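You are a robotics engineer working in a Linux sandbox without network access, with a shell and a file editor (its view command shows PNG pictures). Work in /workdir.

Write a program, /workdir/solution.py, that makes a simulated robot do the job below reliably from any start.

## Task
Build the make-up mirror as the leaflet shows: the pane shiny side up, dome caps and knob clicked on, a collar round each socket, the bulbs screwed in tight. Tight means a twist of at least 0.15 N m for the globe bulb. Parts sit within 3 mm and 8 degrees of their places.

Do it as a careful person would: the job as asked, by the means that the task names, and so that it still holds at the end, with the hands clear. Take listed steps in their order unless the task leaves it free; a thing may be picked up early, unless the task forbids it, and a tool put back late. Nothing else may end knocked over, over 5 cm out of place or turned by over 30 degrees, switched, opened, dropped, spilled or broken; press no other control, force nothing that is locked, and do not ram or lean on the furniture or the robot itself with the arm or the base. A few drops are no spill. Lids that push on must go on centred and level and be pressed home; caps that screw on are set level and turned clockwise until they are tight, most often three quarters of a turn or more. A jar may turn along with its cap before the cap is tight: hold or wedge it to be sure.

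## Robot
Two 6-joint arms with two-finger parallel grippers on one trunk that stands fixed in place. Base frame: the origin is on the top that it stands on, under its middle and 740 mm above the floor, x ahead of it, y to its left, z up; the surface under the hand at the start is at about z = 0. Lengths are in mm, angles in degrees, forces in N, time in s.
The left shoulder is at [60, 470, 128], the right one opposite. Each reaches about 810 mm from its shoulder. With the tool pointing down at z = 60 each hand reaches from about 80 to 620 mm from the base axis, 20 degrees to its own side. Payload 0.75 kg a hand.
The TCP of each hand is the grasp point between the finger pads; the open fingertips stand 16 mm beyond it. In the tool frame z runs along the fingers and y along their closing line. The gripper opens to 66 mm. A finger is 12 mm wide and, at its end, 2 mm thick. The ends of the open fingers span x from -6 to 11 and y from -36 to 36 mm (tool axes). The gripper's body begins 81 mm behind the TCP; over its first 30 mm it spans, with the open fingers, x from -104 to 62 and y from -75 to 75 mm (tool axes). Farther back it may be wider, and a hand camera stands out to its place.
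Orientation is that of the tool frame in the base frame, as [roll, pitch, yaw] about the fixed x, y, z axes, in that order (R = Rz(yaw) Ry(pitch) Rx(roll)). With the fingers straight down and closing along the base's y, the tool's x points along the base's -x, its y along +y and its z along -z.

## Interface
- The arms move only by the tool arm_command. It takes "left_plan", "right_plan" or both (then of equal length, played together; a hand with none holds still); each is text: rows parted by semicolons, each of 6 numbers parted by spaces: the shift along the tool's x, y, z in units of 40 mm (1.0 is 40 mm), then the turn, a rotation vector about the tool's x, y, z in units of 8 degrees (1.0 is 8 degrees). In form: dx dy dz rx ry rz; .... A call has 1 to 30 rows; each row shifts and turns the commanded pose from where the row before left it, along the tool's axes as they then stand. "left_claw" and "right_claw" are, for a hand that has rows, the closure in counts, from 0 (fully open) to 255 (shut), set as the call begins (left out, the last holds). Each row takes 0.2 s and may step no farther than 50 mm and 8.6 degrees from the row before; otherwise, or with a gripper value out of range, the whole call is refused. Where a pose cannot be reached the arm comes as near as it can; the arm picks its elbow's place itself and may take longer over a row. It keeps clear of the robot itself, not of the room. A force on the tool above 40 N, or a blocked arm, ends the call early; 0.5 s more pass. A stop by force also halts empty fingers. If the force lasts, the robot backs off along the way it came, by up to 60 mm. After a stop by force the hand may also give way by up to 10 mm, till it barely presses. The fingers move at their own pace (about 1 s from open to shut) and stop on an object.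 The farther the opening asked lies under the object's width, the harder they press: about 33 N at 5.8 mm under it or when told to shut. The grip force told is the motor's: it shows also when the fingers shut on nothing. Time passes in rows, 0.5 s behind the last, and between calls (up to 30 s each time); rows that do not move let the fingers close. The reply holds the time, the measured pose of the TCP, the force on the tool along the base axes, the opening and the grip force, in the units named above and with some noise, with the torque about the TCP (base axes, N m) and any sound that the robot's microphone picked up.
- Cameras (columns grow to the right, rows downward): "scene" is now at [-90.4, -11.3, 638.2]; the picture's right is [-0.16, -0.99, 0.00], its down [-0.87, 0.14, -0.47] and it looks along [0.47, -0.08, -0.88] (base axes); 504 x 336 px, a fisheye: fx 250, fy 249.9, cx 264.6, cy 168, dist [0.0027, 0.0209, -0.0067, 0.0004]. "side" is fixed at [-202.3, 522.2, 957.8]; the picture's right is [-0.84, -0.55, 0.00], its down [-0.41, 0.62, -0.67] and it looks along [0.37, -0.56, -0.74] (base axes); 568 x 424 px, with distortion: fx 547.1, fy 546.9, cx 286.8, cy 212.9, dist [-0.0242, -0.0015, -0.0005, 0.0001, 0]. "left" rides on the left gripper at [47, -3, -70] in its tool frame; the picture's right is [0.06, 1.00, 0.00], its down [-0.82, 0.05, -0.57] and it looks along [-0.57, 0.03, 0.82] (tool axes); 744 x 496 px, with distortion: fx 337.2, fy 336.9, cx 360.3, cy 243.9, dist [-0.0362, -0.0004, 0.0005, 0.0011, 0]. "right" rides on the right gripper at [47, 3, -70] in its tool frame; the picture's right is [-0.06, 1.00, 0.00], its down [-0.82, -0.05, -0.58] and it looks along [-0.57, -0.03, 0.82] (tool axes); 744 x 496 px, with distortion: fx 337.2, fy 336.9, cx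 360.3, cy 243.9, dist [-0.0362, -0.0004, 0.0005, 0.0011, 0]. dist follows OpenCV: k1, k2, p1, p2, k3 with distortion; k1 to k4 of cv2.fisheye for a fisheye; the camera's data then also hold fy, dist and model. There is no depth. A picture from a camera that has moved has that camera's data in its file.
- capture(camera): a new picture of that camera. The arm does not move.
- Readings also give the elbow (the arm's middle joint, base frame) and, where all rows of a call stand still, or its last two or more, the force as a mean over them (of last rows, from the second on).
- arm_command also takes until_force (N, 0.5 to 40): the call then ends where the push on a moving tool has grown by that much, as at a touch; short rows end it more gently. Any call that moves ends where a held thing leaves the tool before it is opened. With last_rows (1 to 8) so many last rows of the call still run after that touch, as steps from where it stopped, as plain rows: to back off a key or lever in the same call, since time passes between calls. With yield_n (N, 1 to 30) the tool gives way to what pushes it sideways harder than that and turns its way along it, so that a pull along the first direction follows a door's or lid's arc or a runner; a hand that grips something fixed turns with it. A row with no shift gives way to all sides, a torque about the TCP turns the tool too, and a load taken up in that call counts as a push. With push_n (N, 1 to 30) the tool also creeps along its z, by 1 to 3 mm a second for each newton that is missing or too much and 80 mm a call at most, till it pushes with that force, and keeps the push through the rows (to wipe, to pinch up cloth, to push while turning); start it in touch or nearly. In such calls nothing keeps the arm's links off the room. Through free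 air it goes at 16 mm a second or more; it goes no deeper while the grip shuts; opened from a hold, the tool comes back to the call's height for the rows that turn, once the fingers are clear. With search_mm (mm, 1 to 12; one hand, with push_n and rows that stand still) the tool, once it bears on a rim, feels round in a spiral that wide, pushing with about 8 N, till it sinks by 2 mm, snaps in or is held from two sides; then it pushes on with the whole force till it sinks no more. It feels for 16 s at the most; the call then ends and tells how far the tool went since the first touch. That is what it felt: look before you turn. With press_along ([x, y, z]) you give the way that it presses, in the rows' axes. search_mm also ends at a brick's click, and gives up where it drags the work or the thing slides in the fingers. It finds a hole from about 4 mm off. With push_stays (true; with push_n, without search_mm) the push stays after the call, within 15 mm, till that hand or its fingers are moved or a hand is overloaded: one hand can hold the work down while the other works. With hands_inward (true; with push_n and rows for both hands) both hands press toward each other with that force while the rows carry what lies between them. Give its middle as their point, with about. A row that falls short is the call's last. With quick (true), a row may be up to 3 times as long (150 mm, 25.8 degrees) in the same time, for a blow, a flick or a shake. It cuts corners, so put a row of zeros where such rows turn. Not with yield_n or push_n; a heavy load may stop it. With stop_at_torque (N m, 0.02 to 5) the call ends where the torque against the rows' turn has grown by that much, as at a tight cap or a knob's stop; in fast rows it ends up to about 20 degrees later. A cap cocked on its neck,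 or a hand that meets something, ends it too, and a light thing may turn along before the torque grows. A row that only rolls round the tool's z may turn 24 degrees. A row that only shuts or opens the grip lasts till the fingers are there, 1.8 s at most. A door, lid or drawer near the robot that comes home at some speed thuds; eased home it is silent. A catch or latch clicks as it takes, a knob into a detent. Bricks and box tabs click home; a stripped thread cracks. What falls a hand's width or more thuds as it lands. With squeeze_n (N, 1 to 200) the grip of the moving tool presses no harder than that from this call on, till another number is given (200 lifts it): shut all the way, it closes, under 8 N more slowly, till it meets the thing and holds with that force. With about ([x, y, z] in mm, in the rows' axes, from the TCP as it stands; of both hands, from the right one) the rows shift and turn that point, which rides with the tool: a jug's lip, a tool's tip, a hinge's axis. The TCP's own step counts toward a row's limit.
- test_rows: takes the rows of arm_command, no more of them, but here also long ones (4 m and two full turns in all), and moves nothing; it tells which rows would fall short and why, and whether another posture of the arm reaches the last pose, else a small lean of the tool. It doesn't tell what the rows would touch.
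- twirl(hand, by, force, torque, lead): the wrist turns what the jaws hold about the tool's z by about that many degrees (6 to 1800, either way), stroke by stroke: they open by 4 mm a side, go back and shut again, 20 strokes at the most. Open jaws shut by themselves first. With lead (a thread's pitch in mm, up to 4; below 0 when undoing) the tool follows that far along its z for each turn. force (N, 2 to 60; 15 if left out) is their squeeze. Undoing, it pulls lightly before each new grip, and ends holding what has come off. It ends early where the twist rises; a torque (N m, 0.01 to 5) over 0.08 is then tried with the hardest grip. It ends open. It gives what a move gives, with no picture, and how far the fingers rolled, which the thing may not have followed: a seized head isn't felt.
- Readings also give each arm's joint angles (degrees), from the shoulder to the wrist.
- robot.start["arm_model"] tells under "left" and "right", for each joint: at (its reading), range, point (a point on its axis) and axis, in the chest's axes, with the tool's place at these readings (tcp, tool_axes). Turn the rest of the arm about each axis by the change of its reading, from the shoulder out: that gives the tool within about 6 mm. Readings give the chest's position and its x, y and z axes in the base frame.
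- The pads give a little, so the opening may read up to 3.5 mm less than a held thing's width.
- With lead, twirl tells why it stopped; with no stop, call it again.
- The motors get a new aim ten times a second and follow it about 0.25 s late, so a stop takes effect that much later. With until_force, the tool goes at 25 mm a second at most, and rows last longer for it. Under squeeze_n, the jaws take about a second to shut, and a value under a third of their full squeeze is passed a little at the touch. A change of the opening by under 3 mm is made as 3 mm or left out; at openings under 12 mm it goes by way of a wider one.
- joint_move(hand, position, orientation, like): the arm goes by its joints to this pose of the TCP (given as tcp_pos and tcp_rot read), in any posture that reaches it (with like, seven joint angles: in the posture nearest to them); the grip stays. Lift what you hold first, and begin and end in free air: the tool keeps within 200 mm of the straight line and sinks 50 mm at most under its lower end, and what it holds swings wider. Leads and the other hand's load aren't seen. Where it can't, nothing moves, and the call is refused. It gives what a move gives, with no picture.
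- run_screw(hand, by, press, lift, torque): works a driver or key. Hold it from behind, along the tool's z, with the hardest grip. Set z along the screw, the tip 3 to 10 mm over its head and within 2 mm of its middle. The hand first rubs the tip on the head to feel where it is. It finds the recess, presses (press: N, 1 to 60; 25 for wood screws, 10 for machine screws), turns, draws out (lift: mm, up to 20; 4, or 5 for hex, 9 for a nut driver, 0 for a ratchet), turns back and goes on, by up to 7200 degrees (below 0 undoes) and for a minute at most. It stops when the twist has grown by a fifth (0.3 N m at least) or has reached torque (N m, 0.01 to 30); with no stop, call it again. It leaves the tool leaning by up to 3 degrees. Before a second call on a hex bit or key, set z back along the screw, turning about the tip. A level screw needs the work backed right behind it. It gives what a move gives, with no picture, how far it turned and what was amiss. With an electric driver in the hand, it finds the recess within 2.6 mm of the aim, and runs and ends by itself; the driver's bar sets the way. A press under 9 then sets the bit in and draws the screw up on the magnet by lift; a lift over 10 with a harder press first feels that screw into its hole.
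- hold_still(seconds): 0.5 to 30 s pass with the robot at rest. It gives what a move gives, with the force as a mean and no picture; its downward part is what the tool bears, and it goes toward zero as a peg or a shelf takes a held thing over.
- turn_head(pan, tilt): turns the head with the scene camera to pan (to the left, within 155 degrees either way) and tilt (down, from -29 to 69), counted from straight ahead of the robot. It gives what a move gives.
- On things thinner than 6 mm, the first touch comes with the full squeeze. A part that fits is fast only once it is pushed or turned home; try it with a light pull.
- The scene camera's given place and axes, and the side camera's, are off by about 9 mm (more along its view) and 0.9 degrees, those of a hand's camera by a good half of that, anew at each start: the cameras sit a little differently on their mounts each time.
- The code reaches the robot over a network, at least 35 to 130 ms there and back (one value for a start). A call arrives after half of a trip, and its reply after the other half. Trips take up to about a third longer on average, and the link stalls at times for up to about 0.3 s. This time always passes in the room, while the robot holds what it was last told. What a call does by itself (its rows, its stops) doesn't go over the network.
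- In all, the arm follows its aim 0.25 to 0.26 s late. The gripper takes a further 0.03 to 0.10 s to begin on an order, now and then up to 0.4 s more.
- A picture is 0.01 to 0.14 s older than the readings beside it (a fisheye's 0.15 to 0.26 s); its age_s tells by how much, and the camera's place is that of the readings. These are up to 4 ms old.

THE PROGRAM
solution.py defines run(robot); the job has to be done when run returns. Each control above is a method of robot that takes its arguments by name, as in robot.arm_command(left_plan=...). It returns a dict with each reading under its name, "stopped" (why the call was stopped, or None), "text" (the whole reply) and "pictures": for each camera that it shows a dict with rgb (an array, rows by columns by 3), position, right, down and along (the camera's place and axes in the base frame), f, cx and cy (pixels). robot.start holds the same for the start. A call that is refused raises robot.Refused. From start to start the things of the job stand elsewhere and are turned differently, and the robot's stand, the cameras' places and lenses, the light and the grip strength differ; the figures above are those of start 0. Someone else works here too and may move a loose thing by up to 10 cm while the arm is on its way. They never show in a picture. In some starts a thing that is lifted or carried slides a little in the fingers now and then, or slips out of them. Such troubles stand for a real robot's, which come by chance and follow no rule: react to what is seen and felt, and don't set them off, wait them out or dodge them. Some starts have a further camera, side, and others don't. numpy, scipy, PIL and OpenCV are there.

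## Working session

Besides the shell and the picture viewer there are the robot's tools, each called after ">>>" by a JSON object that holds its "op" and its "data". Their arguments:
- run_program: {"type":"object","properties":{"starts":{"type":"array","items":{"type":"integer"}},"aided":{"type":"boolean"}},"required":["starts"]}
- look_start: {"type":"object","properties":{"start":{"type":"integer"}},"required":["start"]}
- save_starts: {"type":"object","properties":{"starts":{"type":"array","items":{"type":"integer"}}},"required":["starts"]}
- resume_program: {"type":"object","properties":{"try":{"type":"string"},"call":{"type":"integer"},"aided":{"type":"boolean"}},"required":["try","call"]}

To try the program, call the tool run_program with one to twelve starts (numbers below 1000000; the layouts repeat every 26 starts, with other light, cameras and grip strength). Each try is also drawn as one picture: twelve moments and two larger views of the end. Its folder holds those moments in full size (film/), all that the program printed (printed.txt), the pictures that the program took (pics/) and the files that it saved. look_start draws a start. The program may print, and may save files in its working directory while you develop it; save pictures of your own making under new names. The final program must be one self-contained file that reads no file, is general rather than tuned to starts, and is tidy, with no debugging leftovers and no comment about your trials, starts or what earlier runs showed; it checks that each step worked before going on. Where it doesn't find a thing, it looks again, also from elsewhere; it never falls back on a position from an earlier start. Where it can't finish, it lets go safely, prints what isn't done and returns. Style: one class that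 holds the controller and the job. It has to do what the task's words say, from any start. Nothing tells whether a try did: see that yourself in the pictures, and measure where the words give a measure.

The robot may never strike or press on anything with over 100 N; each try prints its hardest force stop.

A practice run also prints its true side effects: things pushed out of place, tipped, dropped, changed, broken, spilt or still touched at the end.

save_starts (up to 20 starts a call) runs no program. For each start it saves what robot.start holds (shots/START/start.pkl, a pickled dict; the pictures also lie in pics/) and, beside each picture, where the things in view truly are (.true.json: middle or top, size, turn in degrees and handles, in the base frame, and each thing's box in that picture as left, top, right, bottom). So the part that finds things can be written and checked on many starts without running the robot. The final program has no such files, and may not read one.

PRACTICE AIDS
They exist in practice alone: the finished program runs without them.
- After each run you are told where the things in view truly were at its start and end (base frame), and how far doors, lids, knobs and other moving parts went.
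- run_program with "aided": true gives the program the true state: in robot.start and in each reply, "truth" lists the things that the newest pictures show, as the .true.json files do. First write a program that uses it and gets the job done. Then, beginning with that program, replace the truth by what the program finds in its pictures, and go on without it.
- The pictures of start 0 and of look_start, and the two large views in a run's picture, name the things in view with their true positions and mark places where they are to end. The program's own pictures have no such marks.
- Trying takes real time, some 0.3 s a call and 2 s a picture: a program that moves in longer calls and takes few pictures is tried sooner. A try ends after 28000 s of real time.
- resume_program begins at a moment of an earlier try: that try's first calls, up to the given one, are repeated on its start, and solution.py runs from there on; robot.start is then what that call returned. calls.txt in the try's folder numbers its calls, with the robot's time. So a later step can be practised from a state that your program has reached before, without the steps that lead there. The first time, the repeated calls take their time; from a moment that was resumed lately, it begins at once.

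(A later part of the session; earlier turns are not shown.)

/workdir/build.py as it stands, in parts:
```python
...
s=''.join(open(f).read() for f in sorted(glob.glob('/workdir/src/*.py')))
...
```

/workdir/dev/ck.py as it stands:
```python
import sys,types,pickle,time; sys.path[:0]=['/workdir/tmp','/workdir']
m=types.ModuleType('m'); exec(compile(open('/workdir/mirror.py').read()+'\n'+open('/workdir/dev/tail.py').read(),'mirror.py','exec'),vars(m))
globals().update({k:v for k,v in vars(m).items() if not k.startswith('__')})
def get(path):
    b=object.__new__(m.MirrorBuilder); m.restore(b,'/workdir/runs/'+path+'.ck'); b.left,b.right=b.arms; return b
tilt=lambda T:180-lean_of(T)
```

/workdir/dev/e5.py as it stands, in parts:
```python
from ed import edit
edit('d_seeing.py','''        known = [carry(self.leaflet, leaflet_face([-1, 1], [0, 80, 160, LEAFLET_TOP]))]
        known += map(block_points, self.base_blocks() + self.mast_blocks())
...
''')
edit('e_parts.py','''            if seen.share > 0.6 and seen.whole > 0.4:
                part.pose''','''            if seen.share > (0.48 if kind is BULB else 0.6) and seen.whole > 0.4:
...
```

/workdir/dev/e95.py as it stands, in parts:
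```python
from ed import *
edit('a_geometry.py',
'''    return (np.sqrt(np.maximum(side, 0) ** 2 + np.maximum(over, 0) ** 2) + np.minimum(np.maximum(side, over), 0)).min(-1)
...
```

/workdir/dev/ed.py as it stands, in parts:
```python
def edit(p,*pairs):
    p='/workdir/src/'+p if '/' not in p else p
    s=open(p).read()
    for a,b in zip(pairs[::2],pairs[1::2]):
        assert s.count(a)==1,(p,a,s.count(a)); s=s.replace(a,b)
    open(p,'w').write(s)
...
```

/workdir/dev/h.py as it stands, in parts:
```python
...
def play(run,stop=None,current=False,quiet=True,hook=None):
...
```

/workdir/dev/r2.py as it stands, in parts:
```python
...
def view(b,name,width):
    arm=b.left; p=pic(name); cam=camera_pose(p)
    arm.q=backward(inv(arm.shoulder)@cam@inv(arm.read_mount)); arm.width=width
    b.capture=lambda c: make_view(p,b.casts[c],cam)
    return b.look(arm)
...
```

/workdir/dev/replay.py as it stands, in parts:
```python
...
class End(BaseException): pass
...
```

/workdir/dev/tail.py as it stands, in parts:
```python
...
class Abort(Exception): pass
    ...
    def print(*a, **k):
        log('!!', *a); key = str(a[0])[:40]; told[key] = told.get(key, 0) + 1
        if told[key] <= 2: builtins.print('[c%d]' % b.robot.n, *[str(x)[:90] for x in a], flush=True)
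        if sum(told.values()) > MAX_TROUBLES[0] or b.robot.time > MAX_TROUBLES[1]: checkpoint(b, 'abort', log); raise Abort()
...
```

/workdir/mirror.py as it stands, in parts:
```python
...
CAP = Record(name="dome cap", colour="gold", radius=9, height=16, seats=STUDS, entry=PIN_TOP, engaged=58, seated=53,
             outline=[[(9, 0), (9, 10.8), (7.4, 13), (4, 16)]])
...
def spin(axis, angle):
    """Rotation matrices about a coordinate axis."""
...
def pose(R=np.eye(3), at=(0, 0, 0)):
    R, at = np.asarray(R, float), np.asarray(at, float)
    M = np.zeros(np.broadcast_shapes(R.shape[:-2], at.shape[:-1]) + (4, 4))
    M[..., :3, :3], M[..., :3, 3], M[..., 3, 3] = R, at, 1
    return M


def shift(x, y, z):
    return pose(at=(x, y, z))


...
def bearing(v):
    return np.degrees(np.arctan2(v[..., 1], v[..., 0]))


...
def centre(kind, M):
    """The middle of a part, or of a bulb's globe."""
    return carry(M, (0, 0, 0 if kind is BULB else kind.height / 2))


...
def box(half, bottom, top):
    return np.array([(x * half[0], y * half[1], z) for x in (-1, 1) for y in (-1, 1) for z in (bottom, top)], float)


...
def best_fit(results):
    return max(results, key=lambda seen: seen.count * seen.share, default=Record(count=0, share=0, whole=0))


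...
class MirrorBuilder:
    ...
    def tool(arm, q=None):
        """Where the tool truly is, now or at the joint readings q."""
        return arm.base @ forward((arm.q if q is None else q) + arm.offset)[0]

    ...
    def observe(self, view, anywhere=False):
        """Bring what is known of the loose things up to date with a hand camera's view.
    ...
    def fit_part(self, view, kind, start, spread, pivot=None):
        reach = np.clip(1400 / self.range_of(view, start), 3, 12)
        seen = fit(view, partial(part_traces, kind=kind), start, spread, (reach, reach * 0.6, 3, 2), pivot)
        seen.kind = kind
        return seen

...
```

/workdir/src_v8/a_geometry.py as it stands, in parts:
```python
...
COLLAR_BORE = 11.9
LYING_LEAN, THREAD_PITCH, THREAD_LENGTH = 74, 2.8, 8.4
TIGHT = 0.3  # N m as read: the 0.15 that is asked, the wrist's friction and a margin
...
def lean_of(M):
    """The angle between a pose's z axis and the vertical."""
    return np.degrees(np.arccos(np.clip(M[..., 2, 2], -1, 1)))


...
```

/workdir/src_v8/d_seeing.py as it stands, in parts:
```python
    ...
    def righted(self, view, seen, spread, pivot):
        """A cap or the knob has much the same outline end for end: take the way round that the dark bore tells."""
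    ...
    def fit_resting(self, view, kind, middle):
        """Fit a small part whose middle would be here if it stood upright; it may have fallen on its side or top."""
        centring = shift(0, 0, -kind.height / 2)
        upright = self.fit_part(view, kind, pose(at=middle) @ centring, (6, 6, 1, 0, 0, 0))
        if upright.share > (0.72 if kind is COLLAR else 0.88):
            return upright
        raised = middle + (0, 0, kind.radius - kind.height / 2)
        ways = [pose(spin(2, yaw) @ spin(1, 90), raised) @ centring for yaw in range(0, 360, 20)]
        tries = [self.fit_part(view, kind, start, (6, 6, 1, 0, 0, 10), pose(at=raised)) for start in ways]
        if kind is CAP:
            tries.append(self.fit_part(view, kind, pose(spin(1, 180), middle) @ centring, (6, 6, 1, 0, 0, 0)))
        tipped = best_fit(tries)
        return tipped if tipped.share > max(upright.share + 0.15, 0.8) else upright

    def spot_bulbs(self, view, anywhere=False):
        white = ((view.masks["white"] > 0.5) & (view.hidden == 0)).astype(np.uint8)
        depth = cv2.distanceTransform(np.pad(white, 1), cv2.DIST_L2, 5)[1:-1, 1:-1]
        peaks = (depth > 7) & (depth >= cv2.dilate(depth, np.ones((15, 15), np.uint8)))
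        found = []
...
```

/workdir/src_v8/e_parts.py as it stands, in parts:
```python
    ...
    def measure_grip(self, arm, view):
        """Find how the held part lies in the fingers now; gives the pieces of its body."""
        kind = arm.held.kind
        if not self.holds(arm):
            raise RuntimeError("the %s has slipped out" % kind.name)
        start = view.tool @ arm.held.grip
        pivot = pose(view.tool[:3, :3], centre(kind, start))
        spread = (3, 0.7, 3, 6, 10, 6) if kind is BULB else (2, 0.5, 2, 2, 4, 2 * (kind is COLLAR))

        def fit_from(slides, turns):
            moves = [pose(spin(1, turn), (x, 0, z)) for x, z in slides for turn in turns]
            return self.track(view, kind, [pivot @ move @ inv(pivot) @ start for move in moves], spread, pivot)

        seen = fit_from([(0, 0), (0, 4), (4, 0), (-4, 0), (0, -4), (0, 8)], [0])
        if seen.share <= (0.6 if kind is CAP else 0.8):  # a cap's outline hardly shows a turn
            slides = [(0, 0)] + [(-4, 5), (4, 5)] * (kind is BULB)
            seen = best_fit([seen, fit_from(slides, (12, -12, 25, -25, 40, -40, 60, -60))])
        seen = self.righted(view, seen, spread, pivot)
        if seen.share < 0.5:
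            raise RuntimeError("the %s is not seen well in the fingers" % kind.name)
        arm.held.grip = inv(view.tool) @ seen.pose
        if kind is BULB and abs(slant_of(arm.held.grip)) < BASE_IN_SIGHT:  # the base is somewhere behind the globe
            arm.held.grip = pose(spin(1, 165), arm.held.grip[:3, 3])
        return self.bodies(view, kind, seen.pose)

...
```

View /workdir/tmp/a.png

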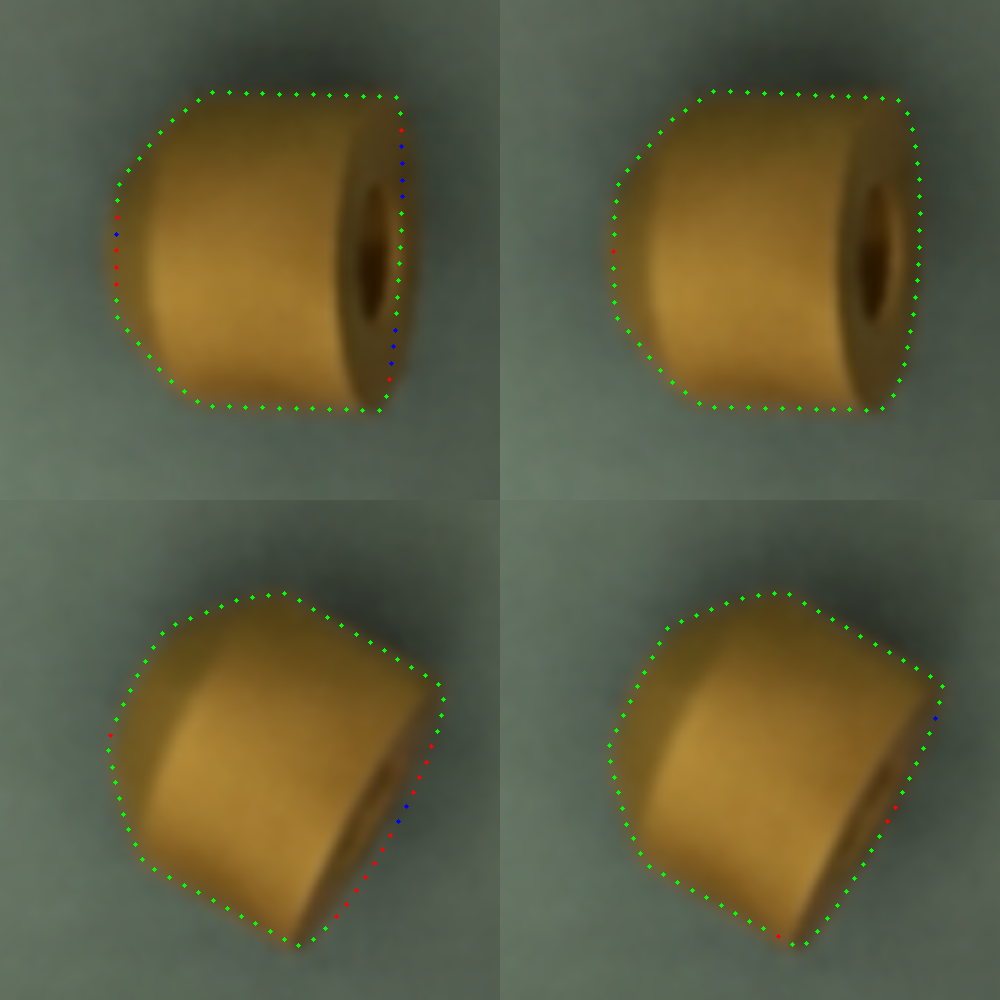

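```bash
cd /workdir/dev; cat > r5.py <<'E'
from r2 import *
b=get('044_start171/step2'); b.loose=[]
def fr(v,kind,middle):
    if kind is CAP:
        centring=shift(0,0,-kind.height/2)
        up=b.fit_part(v,kind,pose(at=middle)@centring,(6,6,1,0,0,0))
        raised=middle+(0,0,kind.radius-kind.height/2); out=[]
        if up.share<0.88:
          for lean in (90,94,98,102,106,110,120):
            r=best_fit([b.fit_part(v,kind,pose(spin(2,y)@spin(1,lean),raised)@centring,(6,6,1,0,0,10),pose(at=raised)) for y in range(0,360,20)])
            out.append((lean,int(bearing(r.pose[:3,2])),round(float(r.share),2)))
        print('   ',middle,'upright',round(up.share,2),out)
    return Record(count=0,share=0,whole=0)
b.fit_resting=fr
for name,w in ('137_left',66),('139_left',38),('141_left',38),('406_left',30),('408_left',38):
    v=view(b,name,w); print(name); b.observe(v)
cv2.imwrite('/workdir/tmp/a.png',np.vstack([np.hstack([cv2.imread(f'/workdir/runs/043_start171/pics/{n}_left.png') for n in ns]) for ns in ((406,408),(415,425))]))
E
OMP_NUM_THREADS=1 python r5.py; cd ..; grep -H "plan dome cap" runs/*/trace.txt | grep -v "lean 0 " | cut -c1-170 | tail -40
```

```text
137_left
    [345.88 217.14   8.  ] upright 0.75 [(90, 147, 0.93), (94, 150, 0.9), (98, -114, 0.72), (102, 152, 0.76), (106, 147, 0.93), (110, 146, 0.97), (120, 145, 0.7)]
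139_left
    [346.84 215.78   8.  ] upright 0.39 [(90, 142, 0.78), (94, 142, 0.78), (98, 146, 0.81), (102, 146, 0.84), (106, 148, 0.97), (110, 148, 1.0), (120, 153, 0.8)]
141_left
    [347.16 216.51   8.  ] upright 0.42 [(90, 145, 0.72), (94, 146, 0.95), (98, 146, 0.97), (102, 147, 0.77), (106, 148, 0.94), (110, 149, 0.86), (120, 153, 0.66)]
406_left
    [352.6  258.65   8.  ] upright 0.64 [(90, -120, 0.98), (94, -119, 0.89), (98, -119, 0.84), (102, -119, 0.89), (106, -119, 0.86), (110, -118, 0.73), (120, -119, 0.59)]
408_left
    [145.04 280.9    8.  ] upright 0.95 []
runs/026_start45/trace.txt:[502 c287] plan dome cap left at [509. 578.   9.] lean 90 tilt 48 cost 5.8 
runs/027_start33/trace.txt:[330 c185] plan dome cap left at [104. 189.   9.] lean 90 tilt 48 cost 6.0 
runs/027_start33/trace.txt:[379 c207] plan dome cap left at [335. 382.   9.] lean 90 tilt 32 cost 5.5 
runs/027_start33/trace.txt:[476 c263] plan dome cap left at [103. 189.   9.] lean 90 tilt 48 cost 6.1 
runs/027_start35/trace.txt:[306 c177] plan dome cap left at [288. 256.  16.] lean 180 tilt 48 cost 12.6 relay [530. 360.   9.]
runs/027_start35/trace.txt:[339 c193] plan dome cap left at [307. 280.   9.] lean 90 tilt 48 cost 4.7 
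runs/027_start35/trace.txt:[374 c214] plan dome cap left at [ 94. 141.  16.] lean 180 tilt 40 cost 13.4 relay [530. 360.   9.]
runs/027_start35/trace.txt:[408 c232] plan dome cap left at [528. 346.  16.] lean 180 tilt 40 cost 12.1 relay [530. 360.   9.]
runs/027_start35/trace.txt:[434 c246] plan dome cap left at [525. 365.   9.] lean 90 tilt 48 cost 5.6 
runs/027_start38/trace.txt:[303 c180] plan dome cap left at [154. 610.   9.] lean 90 tilt 40 cost 5.2 
runs/027_start45/trace.txt:[392 c227] plan dome cap left at [113. 171.  18.] lean 180 tilt 40 cost 14.1 relay [510. 380.   9.]
runs/027_start45/trace.txt:[426 c244] plan dome cap left at [393. 278.  18.] lean 180 tilt 40 cost 12.2 relay [510. 380.   9.]
runs/027_start45/trace.txt:[454 c260] plan dome cap left at [511. 379.   9.] lean 90 tilt 48 cost 5.7 
runs/027_start48/trace.txt:[348 c208] plan dome cap left at [ 49. 181.   9.] lean 90 tilt 40 cost 5.6 
runs/027_start50/trace.txt:[301 c177] plan dome cap left at [ 80. 298.   9.] lean 90 tilt 32 cost 9.5 
runs/028_start38/trace.txt:[175 c103] drag plan dome cap [270.02 471.25  -0.33] left 9 7 [-26.22  47.21   0.  ] 5.182737525466627 16.0
runs/028_start38/trace.txt:[175 c103] drag plan dome cap [225.47 534.46  -0.26] left 9 7 [-53.99   0.9    0.  ] 7.232646919517064 32.0
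runs/028_start38/trace.txt:[175 c103] drag plan dome cap [492.02 353.19  -0.37] left 9 7 [ 26.22 -47.21   0.  ] 5.4330705277756275 16.0
runs/028_start38/trace.txt:[175 c103] drag plan dome cap [332.07 460.95  -0.26] left 9 7 [ 0.9  53.99  0.  ] 4.37452245550491 8.0
runs/028_start44/trace.txt:[195 c107] drag plan dome cap [232.44 226.98  -0.31] left 9 7 [-53.9  -3.3   0. ] 4.3821608579981275 8.0
runs/028_start44/trace.txt:[195 c107] drag plan dome cap [162.66 247.28  -0.21] left 9 7 [-29.81  45.03   0.  ] 3.582034857843796 16.0
runs/028_start44/trace.txt:[195 c107] drag plan dome cap [435.33 409.8   -0.33] left 9 7 [-53.9  -3.3   0. ] 4.258067469999386 8.0
runs/028_start44/trace.txt:[195 c107] drag plan dome cap [246.08 350.91  -0.32] left 9 7 [-48.33  24.09   0.  ] 3.845713258717187 16.0
runs/028_start44/trace.txt:[382 c215] plan dome cap left at [393. 387.   9.] lean 90 tilt 48 cost 6.0 
runs/028_start87/trace.txt:[182 c100] drag plan dome cap [ 32.81 119.1   -0.09] left 0 14 [-2.09 60.96  0.  ] 13.761299324414846 40.0
runs/028_start87/trace.txt:[182 c100] drag plan dome cap [122.09 129.27  -0.3 ] left 9 7 [-47.66  25.38   0.  ] 7.401730693948441 24.0
runs/028_start87/trace.txt:[182 c100] drag plan dome cap [173.06  95.58  -0.31] left 9 7 [  1.85 -53.97   0.  ] 8.050764774240571 16.0
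runs/028_start87/trace.txt:[182 c100] drag plan dome cap [216.69 294.4   -0.36] left 9 7 [53.97  1.85  0.  ] 4.145052593192979 8.0
runs/028_start88/trace.txt:[183 c109] drag plan dome cap [452.09 612.64  -0.25] left 9 7 [-46.78 -26.98   0.  ] 5.474567657835168 8.0
runs/028_start88/trace.txt:[183 c109] drag plan dome cap [372.66 602.04  -0.25] left 9 7 [-46.78 -26.98   0.  ] 5.447919910352847 16.0
runs/028_start88/trace.txt:[183 c109] drag plan dome cap [495.08 360.33  -0.26] left 9 7 [-27.02 -46.75   0.  ] 5.165190258615501 8.0
runs/028_start88/trace.txt:[183 c109] drag plan dome cap [ 89.54 169.88  -0.26] left 9 7 [-54.     0.03   0.  ] 8.722736884838902 24.0
runs/033_start148/trace.txt:[279 c155] plan dome cap left at [395. 271.   9.] lean 90 tilt 0 cost 9.4 relay [450. 560.   9.]
runs/033_start148/trace.txt:[307 c171] plan dome cap left at [448. 559.   9.] lean 90 tilt 48 cost 4.4 
runs/033_start174/trace.txt:[409 c245] plan dome cap left at [291. 259.  16.] lean 180 tilt 40 cost 12.9 relay [530. 540.   9.]
runs/033_start174/trace.txt:[435 c259] plan dome cap left at [543. 542.  10.] lean 90 tilt 48 cost 5.7 
runs/038_start140/trace.txt:[287 c170] plan dome cap right at [272. -18.  16.] lean 180 tilt 40 cost 14.5 relay [ 530. -540.    9.]
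runs/038_start140/trace.txt:[322 c186] plan dome cap right at [ 529. -539.   12.] lean 90 tilt 40 cost 5.6 
runs/040_start154/trace.txt:[245 c151] plan dome cap left at [330. 446.   9.] lean 90 tilt 0 cost 9.4 relay [370. 400.   9.]
runs/040_start154/trace.txt:[271 c166] plan dome cap left at [373. 401.   9.] lean 90 tilt 40 cost 5.4 
```

View /workdir/tmp/a.png

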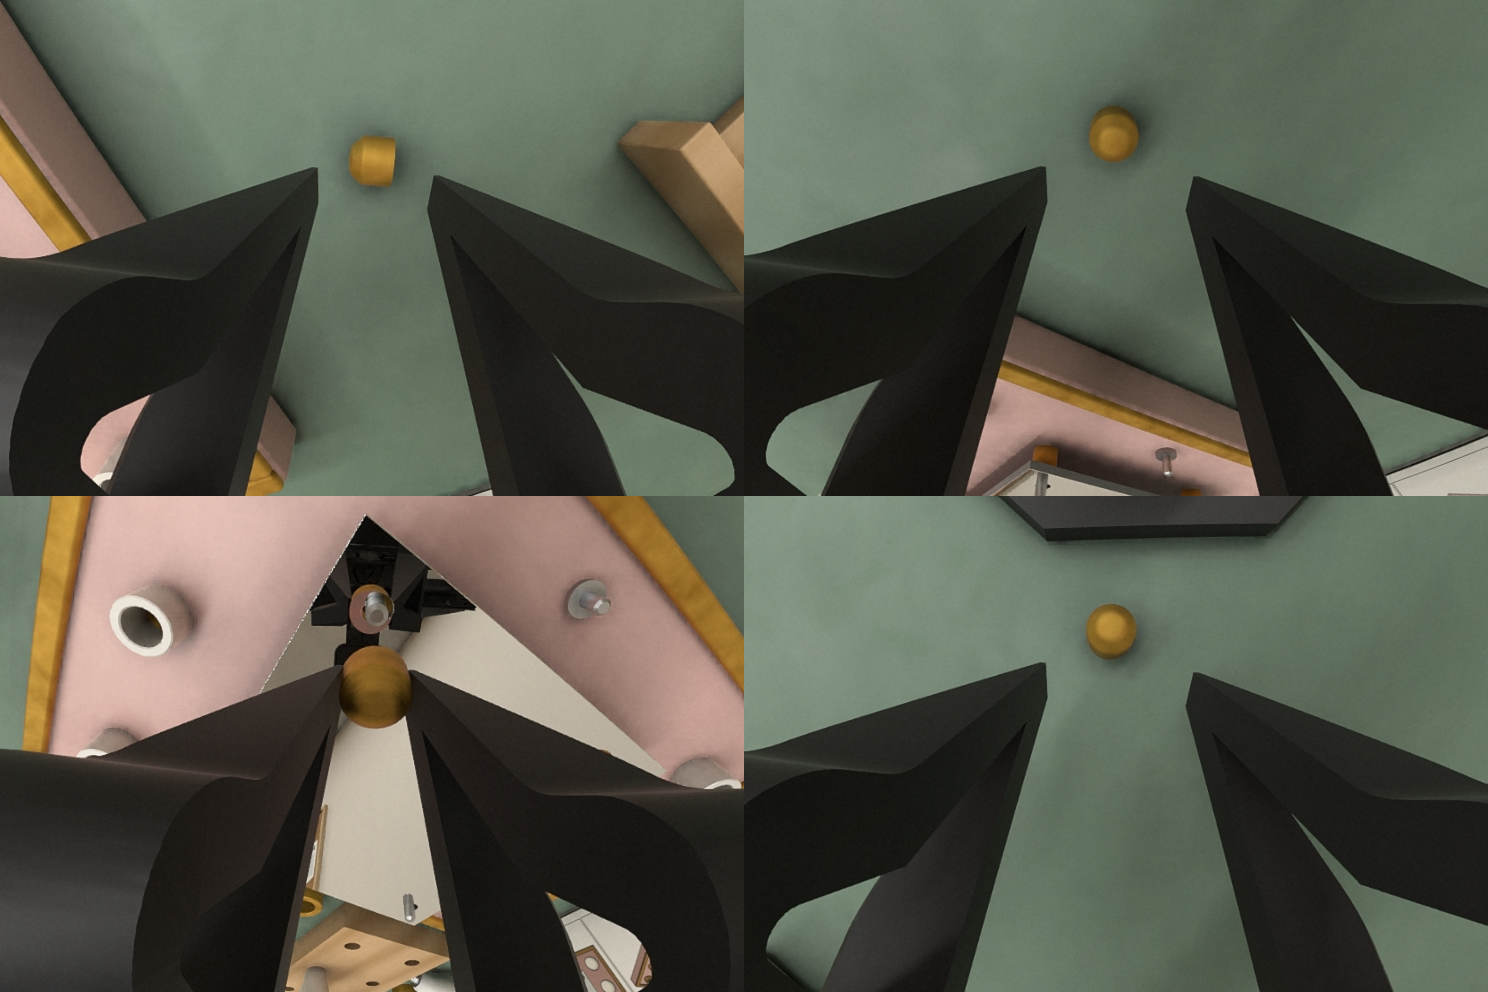

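```bash
cd /workdir/dev; cat > e1.py <<'E'
from ed import *
edit('a_geometry.py','''LYING_LEAN, THREAD_PITCH''','''CAP_LEAN = 107  # of a cap that has fallen on the edge of its dome
LYING_LEAN, THREAD_PITCH''')
edit('d_seeing.py','''        raised = middle + (0, 0, kind.radius - kind.height / 2)
        ways = [pose(spin(2, yaw) @ spin(1, 90), raised) @ centring for yaw in range(0, 360, 20)]
        tries = [self.fit_part(view, kind, start, (6, 6, 1, 0, 0, 10), pose(at=raised)) for start in ways]
        if kind is CAP:
            tries.append(self.fit_part(view, kind, pose(spin(1, 180), middle) @ centring, (6, 6, 1, 0, 0, 0)))
        tipped = best_fit(tries)
''','''        raised = middle + (0, 0, kind.radius - kind.height / 2)

        def lying(lean):
            ways = [pose(spin(2, yaw) @ spin(1, lean), raised) @ centring for yaw in range(0, 360, 20)]
            return best_fit([self.fit_part(view, kind, start, (6, 6, 1, 0, 0, 10), pose(at=raised)) for start in ways])

        tipped = lying(90)
        if kind is CAP:
            overturned = self.fit_part(view, kind, pose(spin(1, 180), middle) @ centring, (6, 6, 1, 0, 0, 0))
            tipped = best_fit([tipped, overturned])
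            tipped = tipped if tipped.share > 0.85 else best_fit([tipped, lying(CAP_LEAN)])
''')
edit('e_parts.py','''        seen = self.righted(view, seen, spread, pivot)
        if seen.share < 0.5:''','''        if kind is CAP and seen.share < 0.8:  # the opening hardly tells whether it is held by its ends
            ends = [pivot @ pose(spin(0, turn), (0, 0, 0)) @ shift(0, 0, -kind.height / 2) for turn in (-90, 90)]
            crosswise = self.track(view, kind, ends, (2, 1, 2, 6, 0, 6), pivot)
            seen = crosswise if crosswise.share > seen.share + 0.2 else seen
        seen = self.righted(view, seen, spread, pivot)
        if seen.share < 0.5:''')
E
python e1.py; cd ..; sed -i 's/pivot @ pose(spin(0, turn), (0, 0, 0)) @/pivot @ pose(spin(0, turn)) @/' src/e_parts.py; python build.py full; cd dev; cat > r6.py <<'E'
from r2 import *
b=get('044_start171/step2'); b.loose=[]
for name,w in ('137_left',66),('139_left',38),('141_left',38),('406_left',30):
    v=view(b,name,w); b.loose=[]; b.observe(v); print(name,[(p.pose[:3,3],round(lean_of(p.pose)),round(bearing(p.pose[:3,2])),round(p.share,2)) for p in b.loose if p.kind is CAP])
tr=b.track
def track(*a):
    r=tr(*a); print('    track',round(r.share,2),r.count); return r
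b.track=track
for name in '148_left','150_left','213_left','277_left','337_left','400_left','415_left':
    v=view(b,name,14.8 if name<'41' else 16.7)
    b.left.held=Record(kind=CAP,grip=pose(spin(1,180),(3.8,0,20)))
    b.measure_grip(b.left,v); print(name,b.left.held.grip[:3,3],b.left.held.grip[:3,2])
E
OMP_NUM_THREADS=1 python r6.py; cat replay.py
```

```text
137_left [(array([351.92, 213.27,   8.84]), 90, 147, np.float64(0.93))]
139_left [(array([352.67, 212.57,  11.79]), 107, 148, np.float64(1.0))]
141_left [(array([353.21, 213.13,  11.79]), 107, 149, np.float64(0.95))]
406_left [(array([356.2 , 264.6 ,   8.93]), 90, -121, np.float64(0.98))]
    track 0.62 26
    track 0.88 37
148_left [ 7.41  7.83 14.48] [-0.02 -1.    0.  ]
    track 0.57 24
    track 0.72 31
    track 0.32 11
150_left [10.2   0.89 22.74] [-0.73  0.   -0.68]
    track 0.49 21
    track 0.41 16
    track 0.34 13
import sys,pickle,glob,cv2,numpy as np; sys.path[:0]=['/workdir/tmp','/workdir']
from mont import mont
np.set_printoptions(precision=2,suppress=True,linewidth=200)
def load(run):
    f=open(f'/workdir/runs/{run}/log.pkl','rb'); L=[]
    while True:
        try: L.append(pickle.load(f))
        except EOFError: break
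    pics=sorted(glob.glob(f'/workdir/runs/{run}/pics/*.png'),key=lambda p:int(p.split('/')[-1].split('_')[0]))
    n=sum(e[0]=='capture' for e in L); pics=pics[len(pics)-n:]; i=0
    for name,k,r in L:
        if name=='capture': r['file']=pics[i]; i+=1
        if name=='start':
            for p in r.get('pictures',{}).values(): p['rgb']=cv2.imdecode(p['rgb'],1)
    return L
class End(BaseException): pass
class Replay:
    class Refused(Exception): pass
    def __init__(s,run,stop=None): s.L=load(run); s.start=s.L[0][2]; s.n=0; s.time=0; s.pics=0; s.stop=stop
    def __getattr__(s,name):
        def g(**k):
            s.n+=1
            if s.n>=len(s.L) or s.n==s.stop: raise End('end')
            n,kk,r=s.L[s.n]
            if name=='arm_command' and n=='capture': s.n-=1; return s.cmd
            while name=='capture' and n=='arm_command' and s.n+1<len(s.L): s.n+=1; s.cmd=r; n,kk,r=s.L[s.n]
            if n=='arm_command': s.cmd=r
            if n!=name: raise End(f'diverged at {s.n}: {name} vs {n}')
            if 'refused' in r: raise s.Refused(r['refused'])
            s.time=r.get('time',s.time); s.last=r
            if n=='capture':
                s.pics+=1; s.file=r['file']; c=kk['camera']; return dict(r,pictures={c:dict(r['pictures'][c],rgb=cv2.imread(r['file'])[...,::-1].copy())})
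            return r
        return g
def draw(m,view,items,zoom=1,hidden=True):
    im=np.clip(view.image[...,::-1]-6,0,255).astype(np.uint8).copy()
    if hidden: cv2.drawContours(im,cv2.findContours(view.hidden,cv2.RETR_LIST,cv2.CHAIN_APPROX_NONE)[0],-1,(255,0,255),1)
    im=cv2.resize(im,None,fx=zoom,fy=zoom,interpolation=cv2.INTER_CUBIC)
    for traces,M,col in items:
        for t in traces(view,M):
            if len(t[0]):
                for u in m.project(view,t[0],M):
                    if abs(u).max()<2000: cv2.circle(im,tuple(int(round((a*zoom+(zoom-1)/2)*8)) for a in u),8,col,-1,shift=3)
    return imTraceback (most recent call last):
  File "/workdir/dev/r6.py", line 12, in <module>
    b.measure_grip(b.left,v); print(name,b.left.held.grip[:3,3],b.left.held.grip[:3,2])
    ~~~~~~~~~~~~~~^^^^^^^^^^
  File "mirror.py", line 1811, in measure_grip
    raise RuntimeError("the %s is not seen well in the fingers" % kind.name)
RuntimeError: the dome cap is not seen well in the fingers
```

```bash
cd /workdir/dev; cat > e2.py <<'E'
from ed import *
edit('e_parts.py','''            ends = [pivot @ pose(spin(0, turn)) @ shift(0, 0, -kind.height / 2) for turn in (-90, 90)]
            crosswise = self.track(view, kind, ends, (2, 1, 2, 6, 0, 6), pivot)
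''','''            ends = [pivot @ pose(spin(0, turn), (x, 0, z)) @ shift(0, 0, -kind.height / 2)
                    for x, z in near for turn in (-90, 90)]
            crosswise = self.track(view, kind, ends, (2, 1, 2, 6, 0, 6), pivot)
''','''        seen = fit_from([(0, 0), (0, 4), (4, 0), (-4, 0), (0, -4), (0, 8)], [0])
''','''        near = [(0, 0), (0, 4), (4, 0), (-4, 0), (0, -4), (0, 8)]
        seen = fit_from(near, [0])
''')
E
python e2.py; cd ..; python build.py full; cd dev; OMP_NUM_THREADS=1 python r6.py
```

```text
137_left [(array([351.92, 213.27,   8.84]), 90, 147, np.float64(0.93))]
139_left [(array([352.67, 212.57,  11.79]), 107, 148, np.float64(1.0))]
141_left [(array([353.21, 213.13,  11.79]), 107, 149, np.float64(0.95))]
406_left [(array([356.2 , 264.6 ,   8.93]), 90, -121, np.float64(0.98))]
    track 0.62 26
    track 0.88 37
148_left [ 7.41  7.83 14.48] [-0.02 -1.    0.  ]
    track 0.57 24
    track 0.72 31
    track 0.9 37
150_left [10.2   0.89 22.74] [-0.73  0.   -0.68]
    track 0.49 21
    track 0.41 16
    track 0.88 38
213_left [ 7.99  8.12 13.32] [ 0.03 -1.    0.05]
    track 0.58 26
    track 0.41 17
    track 0.84 38
277_left [ 9.13  8.19 11.87] [ 0.07 -1.    0.06]
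    track 0.63 29
    track 0.98 44
337_left [ 9.13  8.04 11.91] [ 0.09 -0.99  0.04]
    track 0.65 30
    track 1.0 45
400_left [ 9.03  8.12 12.31] [ 0.09 -1.    0.03]
    track 0.92 35
415_left [ 4.11  0.05 18.48] [-0.  0. -1.]
```

```bash
cd /workdir; sed -i 's/crosswise.share > seen.share + 0.2 else/crosswise.share > seen.share + 0.15 else/' src/e_parts.py; python build.py full; cd dev; cat > r7.py <<'E'
from h import *
import glob,os,time
runs=[os.path.basename(p) for a in sys.argv[1:] for p in sorted(glob.glob('/workdir/runs/%s*'%a))]
for run in runs:
    out=[]
    def hook(m,box):
        B=m.MirrorBuilder; f=B.measure_grip; fr=B.fit_resting
        def g(s,arm,view):
            kind=arm.held.kind
            if kind is not m.CAP: raise End('knob')
            start=view.tool@arm.held.grip; pivot=m.pose(view.tool[:3,:3],m.centre(kind,start))
            ends=[pivot@m.pose(m.spin(0,t),(x,0,z))@m.shift(0,0,-8) for x,z in [(0,0),(0,4),(4,0),(-4,0),(0,-4),(0,8)] for t in (-90,90)]
            c=s.track(view,kind,ends,(2,1,2,6,0,6),pivot)
            r=f(s,arm,view)
            n=s.fit_part(view,kind,view.tool@arm.held.grip,(.1,.1,.1,.1,.1,.1),pivot)
            out.append('%.2f/%.2f%s'%(n.share,c.share,'X' if abs(arm.held.grip[1,2])>.7 else '')); return r
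        def h(s,view,kind,mid):
            r=fr(s,view,kind,mid)
            if kind is m.CAP and r.share>.7 and m.lean_of(r.pose)>1: out.append('[lean %.0f %.2f c%d]'%(m.lean_of(r.pose),r.share,box.R.n))
            return r
        B.measure_grip=g; B.fit_resting=h
    t=time.time(); box=play(run,current=True,hook=hook); print(run,getattr(box,'end','-'),box.R.n,' '.join(out),'%ds'%(time.time()-t),flush=True)
E
(OMP_NUM_THREADS=1 timeout 560 python r7.py 041 044 > ../tmp/r7a.txt 2>&1 &) ; OMP_NUM_THREADS=1 timeout 560 python r7.py 040 038_start140 033_start148 > ../tmp/r7b.txt 2>&1; sleep 20; cat ../tmp/r7a.txt ../tmp/r7b.txt
```

```text
041_start159 knob 206 1.00/0.59 0.79/0.59 1.00/0.69 0.74/0.41 14s
041_start160 knob 167 [lean 107 0.92 c26] 0.92/0.54 0.92/0.48 0.95/0.63 0.73/0.60 12s
041_start161 knob 177 1.00/0.64 0.87/0.53 1.00/0.53 1.00/0.61 11s
041_start162 knob 204 0.83/0.43 0.93/0.67 0.95/0.68 0.93/0.44 14s
041_start163 knob 224 1.00/0.51 0.97/0.40 0.95/0.54 0.95/0.60 10s
041_start164 knob 186 0.92/0.45 0.89/0.48 0.86/0.44 0.95/0.74 11s
041_start165 knob 195 [lean 90 0.81 c24] [lean 90 1.00 c28] [lean 107 0.85 c28] 0.86/0.47 0.70/0.58 0.70/0.60 0.74/0.64 13s
041_start166 knob 188 0.88/0.49 0.95/0.50 0.92/0.47 1.00/0.51 12s
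041_start167 knob 188 0.84/0.54 0.95/0.62 1.00/0.51 0.90/0.62 12s
041_start168 knob 168 [lean 107 0.94 c26] 0.77/0.44 0.84/0.49 0.88/0.54 0.92/0.49 12s
041_start169 knob 202 0.97/0.46 1.00/0.58 1.00/0.56 1.00/0.60 16s
041_start170 knob 177 0.79/0.43 0.92/0.58 0.87/0.50 0.95/0.55 12s
044_start171 knob 194 [lean 90 1.00 c26] [lean 90 1.00 c26] [lean 107 0.92 c30] 0.92/0.42 0.97/0.49 0.88/0.68 1.00/0.60 12s
044_start184 knob 217 [lean 90 0.90 c24] 0.97/0.50 0.97/0.55 0.93/0.68 0.97/0.69 11s
044_start185 knob 189 [lean 90 0.94 c32] 0.92/0.42 0.92/0.38 0.90/0.54 0.90/0.75 11s
040_start146 knob 184 0.97/0.51 1.00/0.44 0.95/0.61 1.00/0.57 9s
040_start147 knob 181 [lean 90 0.95 c28] 0.95/0.59 0.87/0.55 0.89/0.54 0.97/0.68 11s
040_start149 knob 179 [lean 107 0.82 c20] [lean 90 1.00 c28] [lean 90 0.95 c28] 0.86/0.46 0.92/0.53 0.97/0.67 0.98/0.60 11s
040_start150 knob 205 [lean 90 0.86 c26] 0.92/0.47 0.87/0.47 0.95/0.49 1.00/0.39 12s
040_start151 knob 184 [lean 90 0.87 c22] [lean 90 0.95 c24] [lean 90 0.83 c24] 0.92/0.53 0.97/0.51 0.92/0.47 0.98/0.67 11s
040_start152 knob 203 [lean 90 0.89 c22] [lean 90 0.88 c26] 0.90/0.40 0.95/0.50 1.00/0.45 0.87/0.51 13s
040_start153 knob 219 [lean 90 1.00 c58] 0.87/0.63 0.75/0.56 0.84/0.45 0.74/0.68 14s
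040_start154 knob 197 [lean 90 1.00 c32] [lean 107 1.00 c55] 0.97/0.47 1.00/0.61 0.95/0.61 [lean 90 0.96 c149] [lean 90 0.98 c151] [lean 90 1.00 c153] 1.00/0.46 [lean 90 1.00 c166] [lean 90 1.00 c168] 0.95/0.71 16s
040_start155 knob 192 [lean 90 0.95 c29] 0.92/0.54 0.97/0.60 0.98/0.77 0.79/0.61 13s
040_start156 knob 200 [lean 90 0.82 c28] [lean 90 1.00 c66] 1.00/0.50 1.00/0.68 0.76/0.40 0.73/0.53 13s
040_start157 knob 178 0.92/0.45 0.92/0.53 0.90/0.50 0.95/0.68 12s
040_start158 knob 215 0.95/0.51 0.95/0.44 0.97/0.65 0.79/0.53 12s
038_start140 - 17  3s
033_start148 knob 202 0.97/0.51 0.95/0.54 1.00/0.40 [lean 90 0.97 c155] [lean 90 1.00 c157] 1.00/0.50 [lean 90 0.94 c171] 0.90/0.65 15s
```

```bash
cd /workdir; grep -c . tmp/q3a.txt; grep -v PANEFAIL tmp/q3a.txt | grep -i "fail\|none\|no way\|error" | cut -c1-220; cat dev/q3.py; sed -n 110,309p src/c_motion.py
```

```text
184
1050 L7 (330,58,89) pane l14  | l2 l3 l4 l5 | l4 | r2 r2 r4 l8 r16(63,-101) FAIL[(-20, -301)] seats[5] | r3 r2 r3 r7 r9 r>38(635,-339) l> l3 9s
1061 L25 (372,46,-91) pane l14  | l1 l1 l2 l3 | FAIL[(3, 342)] seats[0] | r1 r1 r4 r7 l9 r12 | r> r2 r3 r3 r4 r8 r> l7 9s
1149 L18 (303,22,-87) pane l15  | l1 l2 r4 l8 | l4 | r1 r1 r2 r5 r5 l6 | r5 r2 r2 r5 r5 FAIL[(644, -181)] seats[0] 4s
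from q2 import *
import traceback
POOL={k.name:[(p.pose,b.frame[1,3]) for b in W.values() for p in b.loose if p.kind is k and p.pose[2,3]<40 and (k is BULB or lean_of(p.pose)<5)] for k in KINDS}
def synth(seed):
    R=np.random.default_rng(seed)
    while True:
        L=int(R.integers(26)); A=W[L]; b=object.__new__(m.MirrorBuilder); vars(b).update(vars(A)); b.loose=[]; b.fitted=[]; b.shunned=[]
        yaw=R.choice([-90]*12+[90,0,180])+R.choice([0.2,1])*R.uniform(-9,9)
        b.frame=pose(spin(2,yaw),A.frame[:3,3]+np.r_[R.uniform(-30,20),R.uniform(-20,20),0])
        b.pane=b.rest=pose(spin(2,R.normal(-87,9.5)),b.frame[:3,3]+np.r_[R.uniform(-35,155),R.uniform(260,380),30])
        g=gapsof(b)
        if min(g[:4])>18 and g[4]>50 and b.frame[0,3]>280 and 310<b.pane[0,3]<515 and b.pane[1,3]<505: break
    for k in KINDS[::-1]:
        n=len(k.seats)
        if k is BULB:
            inr=int(R.choice([0,0,1,1,2]))
            for h in R.permutation(6)[:inr]: b.loose.append(Record(kind=k,pose=b.rack@shift(*RACK_HOLES[h],RACK_TOP+42),doubt=300))
            n-=inr
        while n:
            M,y=POOL[k.name][R.integers(len(POOL[k.name]))]
            at=M[:3,3]+np.r_[R.normal(0,40,2),0]+(0,0.5*(b.frame[1,3]-y),0)
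            at[2]=22.5 if k is BULB else 0
            p=Record(kind=k,pose=pose(spin(2,R.uniform(0,360))@spin(1,LYING_LEAN if k is BULB else 0),at),doubt=300)
            g=pgap(b,p,b.loose); reach=min(norm(at[:2]-a.base[:2,3]) for a in b.arms)
            if min(g[:4])>20 and g[4]>12 and g[5]>19 and 128<reach<(660 if k is BULB or k is COLLAR else 550) and -30<at[0]<700 and abs(at[1])<665:
                b.loose.append(p); n-=1
    for a in b.arms: a.q=a.home.copy(); a.held=None
    return L,b
if __name__=='__main__':
  for s in range(int(sys.argv[1]),int(sys.argv[2])):
    t=time.time()
    try:
        L,b=synth(s)
        try: h=b.pane_plan(); o='pane %s%.0f'%(h.arm.name[0],h.cost)
        except RuntimeError as e: o='PANEFAIL'
        print(s,'L%d'%L,'(%.0f,%.0f,%.0f)'%(*b.frame[:2,3],bearing(b.frame[:3,0])),o,simulate(b),'%.0fs'%(time.time()-t),flush=True)
    except Exception: print(s,'EXC',traceback.format_exc()[-400:],flush=True)
        """Joint angles along the straight way between two poses of the tool."""
        step = untwist(inv(start) @ end)
        count = int(max(norm(step[:3]) / 8, norm(step[3:]) / 3)) + 1
        return self.joints(arm, np.array([start @ twist(step * (i + 1) / count) for i in range(count)]))

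    def glide(self, arm, goal, width=None, pace=0.5, rest=None):
        way = self.line(arm, self.tool(arm), goal)
        if np.isnan(way[-1]).any():
            raise RuntimeError("the %s arm cannot reach its goal" % arm.name)
        return self.drive(arm, way[~np.isnan(way).any(1)], width, pace, rest)

    def settle(self, arm, goal, point, within, depth=None, rest=0):
        """Glide to a pose, and correct until the tool's `point` is that near its place, across and in height.

        The joints stick and jump, so the demand is eased from try to try.
        Corrections that add up mean that the hand is blocked.
        """
        self.glide(arm, goal, rest=rest)
        wanted, offs = self.joints(arm, goal), []
        for ease in 1, 1, 1, 1, 1, 1.3, 1.6, 2, 2, 2.5, 3, 3, 3, 3:
            offs.append(carry(self.tool(arm), point) - carry(goal, point))
            if norm(offs[-1][:2]) < ease * within and abs(offs[-1][2]) < ease * (depth or within):
                return
            if norm(np.sum(offs[1:], axis=0)) > 13:
                break
            self.drive(arm, arm.q + 0.7 * (wanted - arm.q), pace=0.5, rest=rest)
        raise RuntimeError("the %s arm stays %.0f mm off its goal" % (arm.name, norm(offs[-1])))

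    def rise(self, arm, height, width=None):
        """Go straight up, as far as the arm can."""
        way = self.line(arm, self.tool(arm), lifted(self.tool(arm), height))
        way = way[~np.isnan(way).any(1)]
        self.drive(arm, way if len(way) else arm.q - (0, height / 9, 0, 0, 0, 0), width, 0.5)

    def set_fingers(self, arm, width, **options):
        return self.command(arm, np.zeros((1, 6)), width, **options)

    def press(self, arm, force, rows, **options):
        """Creep straight down until the tool pushes with this force."""
        down = [float(v) for v in -self.tool(arm)[2, :3]]
        return self.command(arm, np.zeros((rows, 6)), push_n=force, press_along=down, **options)

    def load_pose(self, arm):
        return self.tool(arm) @ arm.held.grip

    # ---- Keeping clear ----

    def arm_blocks(self, arm):
        """The hand, the forearm and a held pane as obstacles to the other arm."""
        tool, elbow, wrist = forward(arm.q + arm.offset)
        fingers, body = carry(tool, [(0, 0, -25), (-20, 0, -105)])
        balls = [(fingers, 50), (body, 90), (wrist, 55), ((wrist + elbow) / 2, 70)]
        pane = [pane_block(self.load_pose(arm))] if arm.held and arm.held.kind is None else []
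        return pane + [block(pose(at=at), (0, 0), at[2] + radius, radius, at[2] - radius)
                       for point, radius in balls for at in [carry(arm.base, point)]]

    def base_blocks(self):
        return [post(arm.base[:2, 3], radius, top) for arm in self.arms for radius, top in ((108, 22), (80, 170))]

    def mast_blocks(self):
        foot = (self.left.base[:2, 3] + self.right.base[:2, 3]) / 2 - (60, 0)
        return [post(foot, 55, 45), post(foot, 38, 700, lean=-0.08)]

    def rack_blocks(self):
        return [] if self.rack is None else [block(self.rack, RACK_HALF, RACK_TOP)]

    def furniture(self):
        wall = block(shift(850, 0, 0), (60, 2000), 2000)
        blocks = self.base_blocks() + self.mast_blocks() + self.rack_blocks() + [wall]
        if self.leaflet is not None:
            middle = self.leaflet @ shift(36, 0, 0)
            blocks.append(block(middle, (40, LEAFLET_HALF_WIDTH), LEAFLET_TOP, 6, lean=LEAFLET_LEAN))
        if self.rest is not None:
            blocks += [block(self.rest @ shift(x, 0, 0), half, top) for x, half, top in REST_PIECES]
        return blocks

    def pane_blocks(self):
        return [] if self.pane is None else [pane_block(self.pane)]

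    def frame_blocks(self):
        if self.frame is None:
            return []
        blocks = [block(self.frame, FRAME_HALF, BOARD_TOP)]
        for axis, side in itertools.product((0, 1), (-1, 1)):
            across = np.eye(2)[axis]
            middle = pose(at=np.r_[side * across * (FRAME_HALF - 6), 0])
            blocks.append(block(self.frame @ middle, np.where(across, 6, FRAME_HALF), BORDER_TOP))
        posts = (SOCKETS, 11, SOCKET_TOP), (STUDS, 8, STANDOFF_TOP), (STUDS, 3.5, PIN_TOP), ([SHAFT], 3, SHAFT_TOP)
        return blocks + [post(self.on_frame(place), radius, top) for places, radius, top in posts for place in places]

    def on_frame(self, place, height=0):
        return carry(self.frame, np.r_[place, height])

    def seat_pose(self, part):
        return self.frame @ shift(*part.kind.seats[part.seat], part.height)

    def ground(self, point):
        """The heights at which a part could rest at this point."""
        def over(M, half):
            return M is not None and (abs(carry(inv(M), point)[:2]) < half).all()

        if self.pane_fitted and over(self.pane, PANE_HALF):
            return [STANDOFF_TOP + PANE_THICKNESS]
        if over(self.frame, FRAME_HALF):
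            on_socket = norm(carry(inv(self.frame), point)[:2] - SOCKETS, axis=1).min() < 14
            return [BOARD_TOP] + [SOCKET_TOP] * int(on_socket)
        return [RACK_TOP if over(self.rack, RACK_HALF) else 0]

    def loose_blocks(self, skip):
        return [piece for part in self.loose if part is not skip for piece in part_blocks(part.kind, part.pose)]

    def obstacles(self, skip=None):
        """Everything that stands on the table, except one part or the "pane"."""
        blocks = self.furniture() + self.frame_blocks() + self.loose_blocks(skip)
        for part in self.fitted:
            blocks += [] if part is skip else part_blocks(part.kind, self.seat_pose(part))
        return blocks + ([] if skip == "pane" else self.pane_blocks())

    @staticmethod
    def load_balls(held):
        """Balls that cover a held thing, in the tool's axes."""
        if held is None:
            return np.zeros((0, 4))
        if held.kind is BULB:
            balls = np.array([(0, 0, 0, 22.5), (0, 0, -32, 14), (0, 0, -51, 7)])
        elif held.kind is None:
            balls = np.array([(x, y, 2.5, 6) for x in np.linspace(-82, 82, 7) for y in np.linspace(-87, 87, 7)])
        else:
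            balls = np.array([(0, 0, held.kind.height / 2, held.kind.radius + 1)])
        return np.c_[carry(held.grip, balls[:, :3]), balls[:, 3]]

    def gaps(self, arm, q, blocks, width, load=None):
        """For each set of joint angles, the room around each ball of the gripper, its load and the forearm."""
        q = np.atleast_2d(q)
        tool, elbow, wrist = forward(q + arm.offset)
        balls = np.vstack([gripper_balls(width), self.load_balls(load)])
        forearm = np.stack([elbow + share * (wrist - elbow) for share in (0, 0.3, 0.55, 0.8)], 1)
        points = carry(arm.base, np.concatenate([carry(tool, balls[:, :3]), forearm], 1))
        room = np.concatenate([distance_to(blocks, points[i:i + 64]) for i in range(0, len(points), 64)])
        read = carry(arm.shoulder @ forward(q)[0], gripper_balls(width)[:, :3])
        room[:, :read.shape[1]] = np.minimum(room[:, :read.shape[1]], distance_to(KEEP_OUT, read))
        return np.minimum(room, points[..., 2]) - np.r_[balls[:, 3], [36] * 4]

    def crowding(self, arm, q, blocks, width, margin=1):
        """A cost for coming near things: infinite where the arm cannot go or would come within the margin."""
        cost, reached = np.full(len(q), np.inf), ~np.isnan(q).any(1)
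        if reached.any():
            gaps = self.gaps(arm, q[reached], blocks, width)
            radius = np.r_[gripper_balls(width)[:, 3], [36] * 4]
            least, ample = np.where(radius > 13, 2.5, 0) + margin - 1, np.minimum(1.5 * radius, 22)
            near = (np.maximum(1 - gaps / ample, 0) ** 2).sum(1)
            cost[reached] = np.where((gaps > least).all(1), near, np.inf)
        return cost

    @staticmethod
    def effort(start, q):
        """Roughly the seconds that a move takes."""
        return np.nan_to_num(norm((q - start) * (1.6, 1.6, 1.3, 1, 1, 1), axis=-1) / 40, nan=np.inf)

    def unease(self, tools):
        """A cost for tool poses like those at which something went wrong before."""
        cost = np.zeros(len(tools))
        for shunned in self.shunned:
            apart = untwist(inv(shunned) @ tools)
            cost += 4 * ((norm(apart[:, :3], axis=1) < 70) & (norm(apart[:, 3:], axis=1) < 22))
        return cost

    def travel(self, arm, goal, width=None, pace=1.0):
        """Go to joint angles in free air, arching over whatever is in the way."""
        if np.isnan(goal).any():
            raise RuntimeError("the %s arm cannot reach its goal" % arm.name)
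        blocks, start = self.obstacles() + self.arm_blocks(self.other(arm)), arm.q
        spread = max(arm.width, width or 0)
        raises = [np.array(step, float) for step in [(0, 0, 0, 0, 0, 0), (0, -8, 0, 0, 0, 0), (0, -18, 0, 0, 0, 0),
                                                     (0, -14, -14, 0, 0, 0), (0, -35, 15, 0, 0, 0)]]
        routes = [[start + a, goal + b] for a in raises for b in raises]
        drawn_in = [np.r_[end[0], arm.home[1:5], end[5]] for end in (start, goal)]
        routes += [[start + a, *drawn_in, goal + b] for a in raises[:3] for b in raises[:3]]
        routes = [np.vstack([start, np.clip(route, *arm.range), goal]) for route in routes]
        ends = self.gaps(arm, [start, goal], blocks, spread, arm.held).min(1)
        best = (-np.inf, None)
        for route in sorted(routes, key=lambda route: self.effort(route[:-1], route[1:]).sum()):
            path = np.vstack([np.linspace(a, b, int(abs(b - a).max() / 2) + 2) for a, b in zip(route, route[1:])])
            away = self.effort(start, path), self.effort(goal, path)
            wanted = np.minimum(22, np.minimum(ends[0] - 1 + 15 * away[0], ends[1] - 1 + 15 * away[1]))
            spare = (self.gaps(arm, path, blocks, spread, arm.held).min(1) - wanted).min()
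            if spare > best[0]:
                best = (spare, route)
            if spare >= 0:
                break
        if best[0] < -12:
            raise RuntimeError("the %s arm finds no free way" % arm.name)
        self.drive(arm, best[1][1:], width, pace)
        if norm((self.tool(arm) - self.tool(arm, goal))[:3, 3]) > 25:
            raise RuntimeError("the %s arm fell short of its goal" % arm.name)

    def park(self, arm):
        if abs(arm.q - arm.home)[:5].max() > 5:
            self.travel(arm, np.r_[arm.home[:5], arm.q[5]])
```

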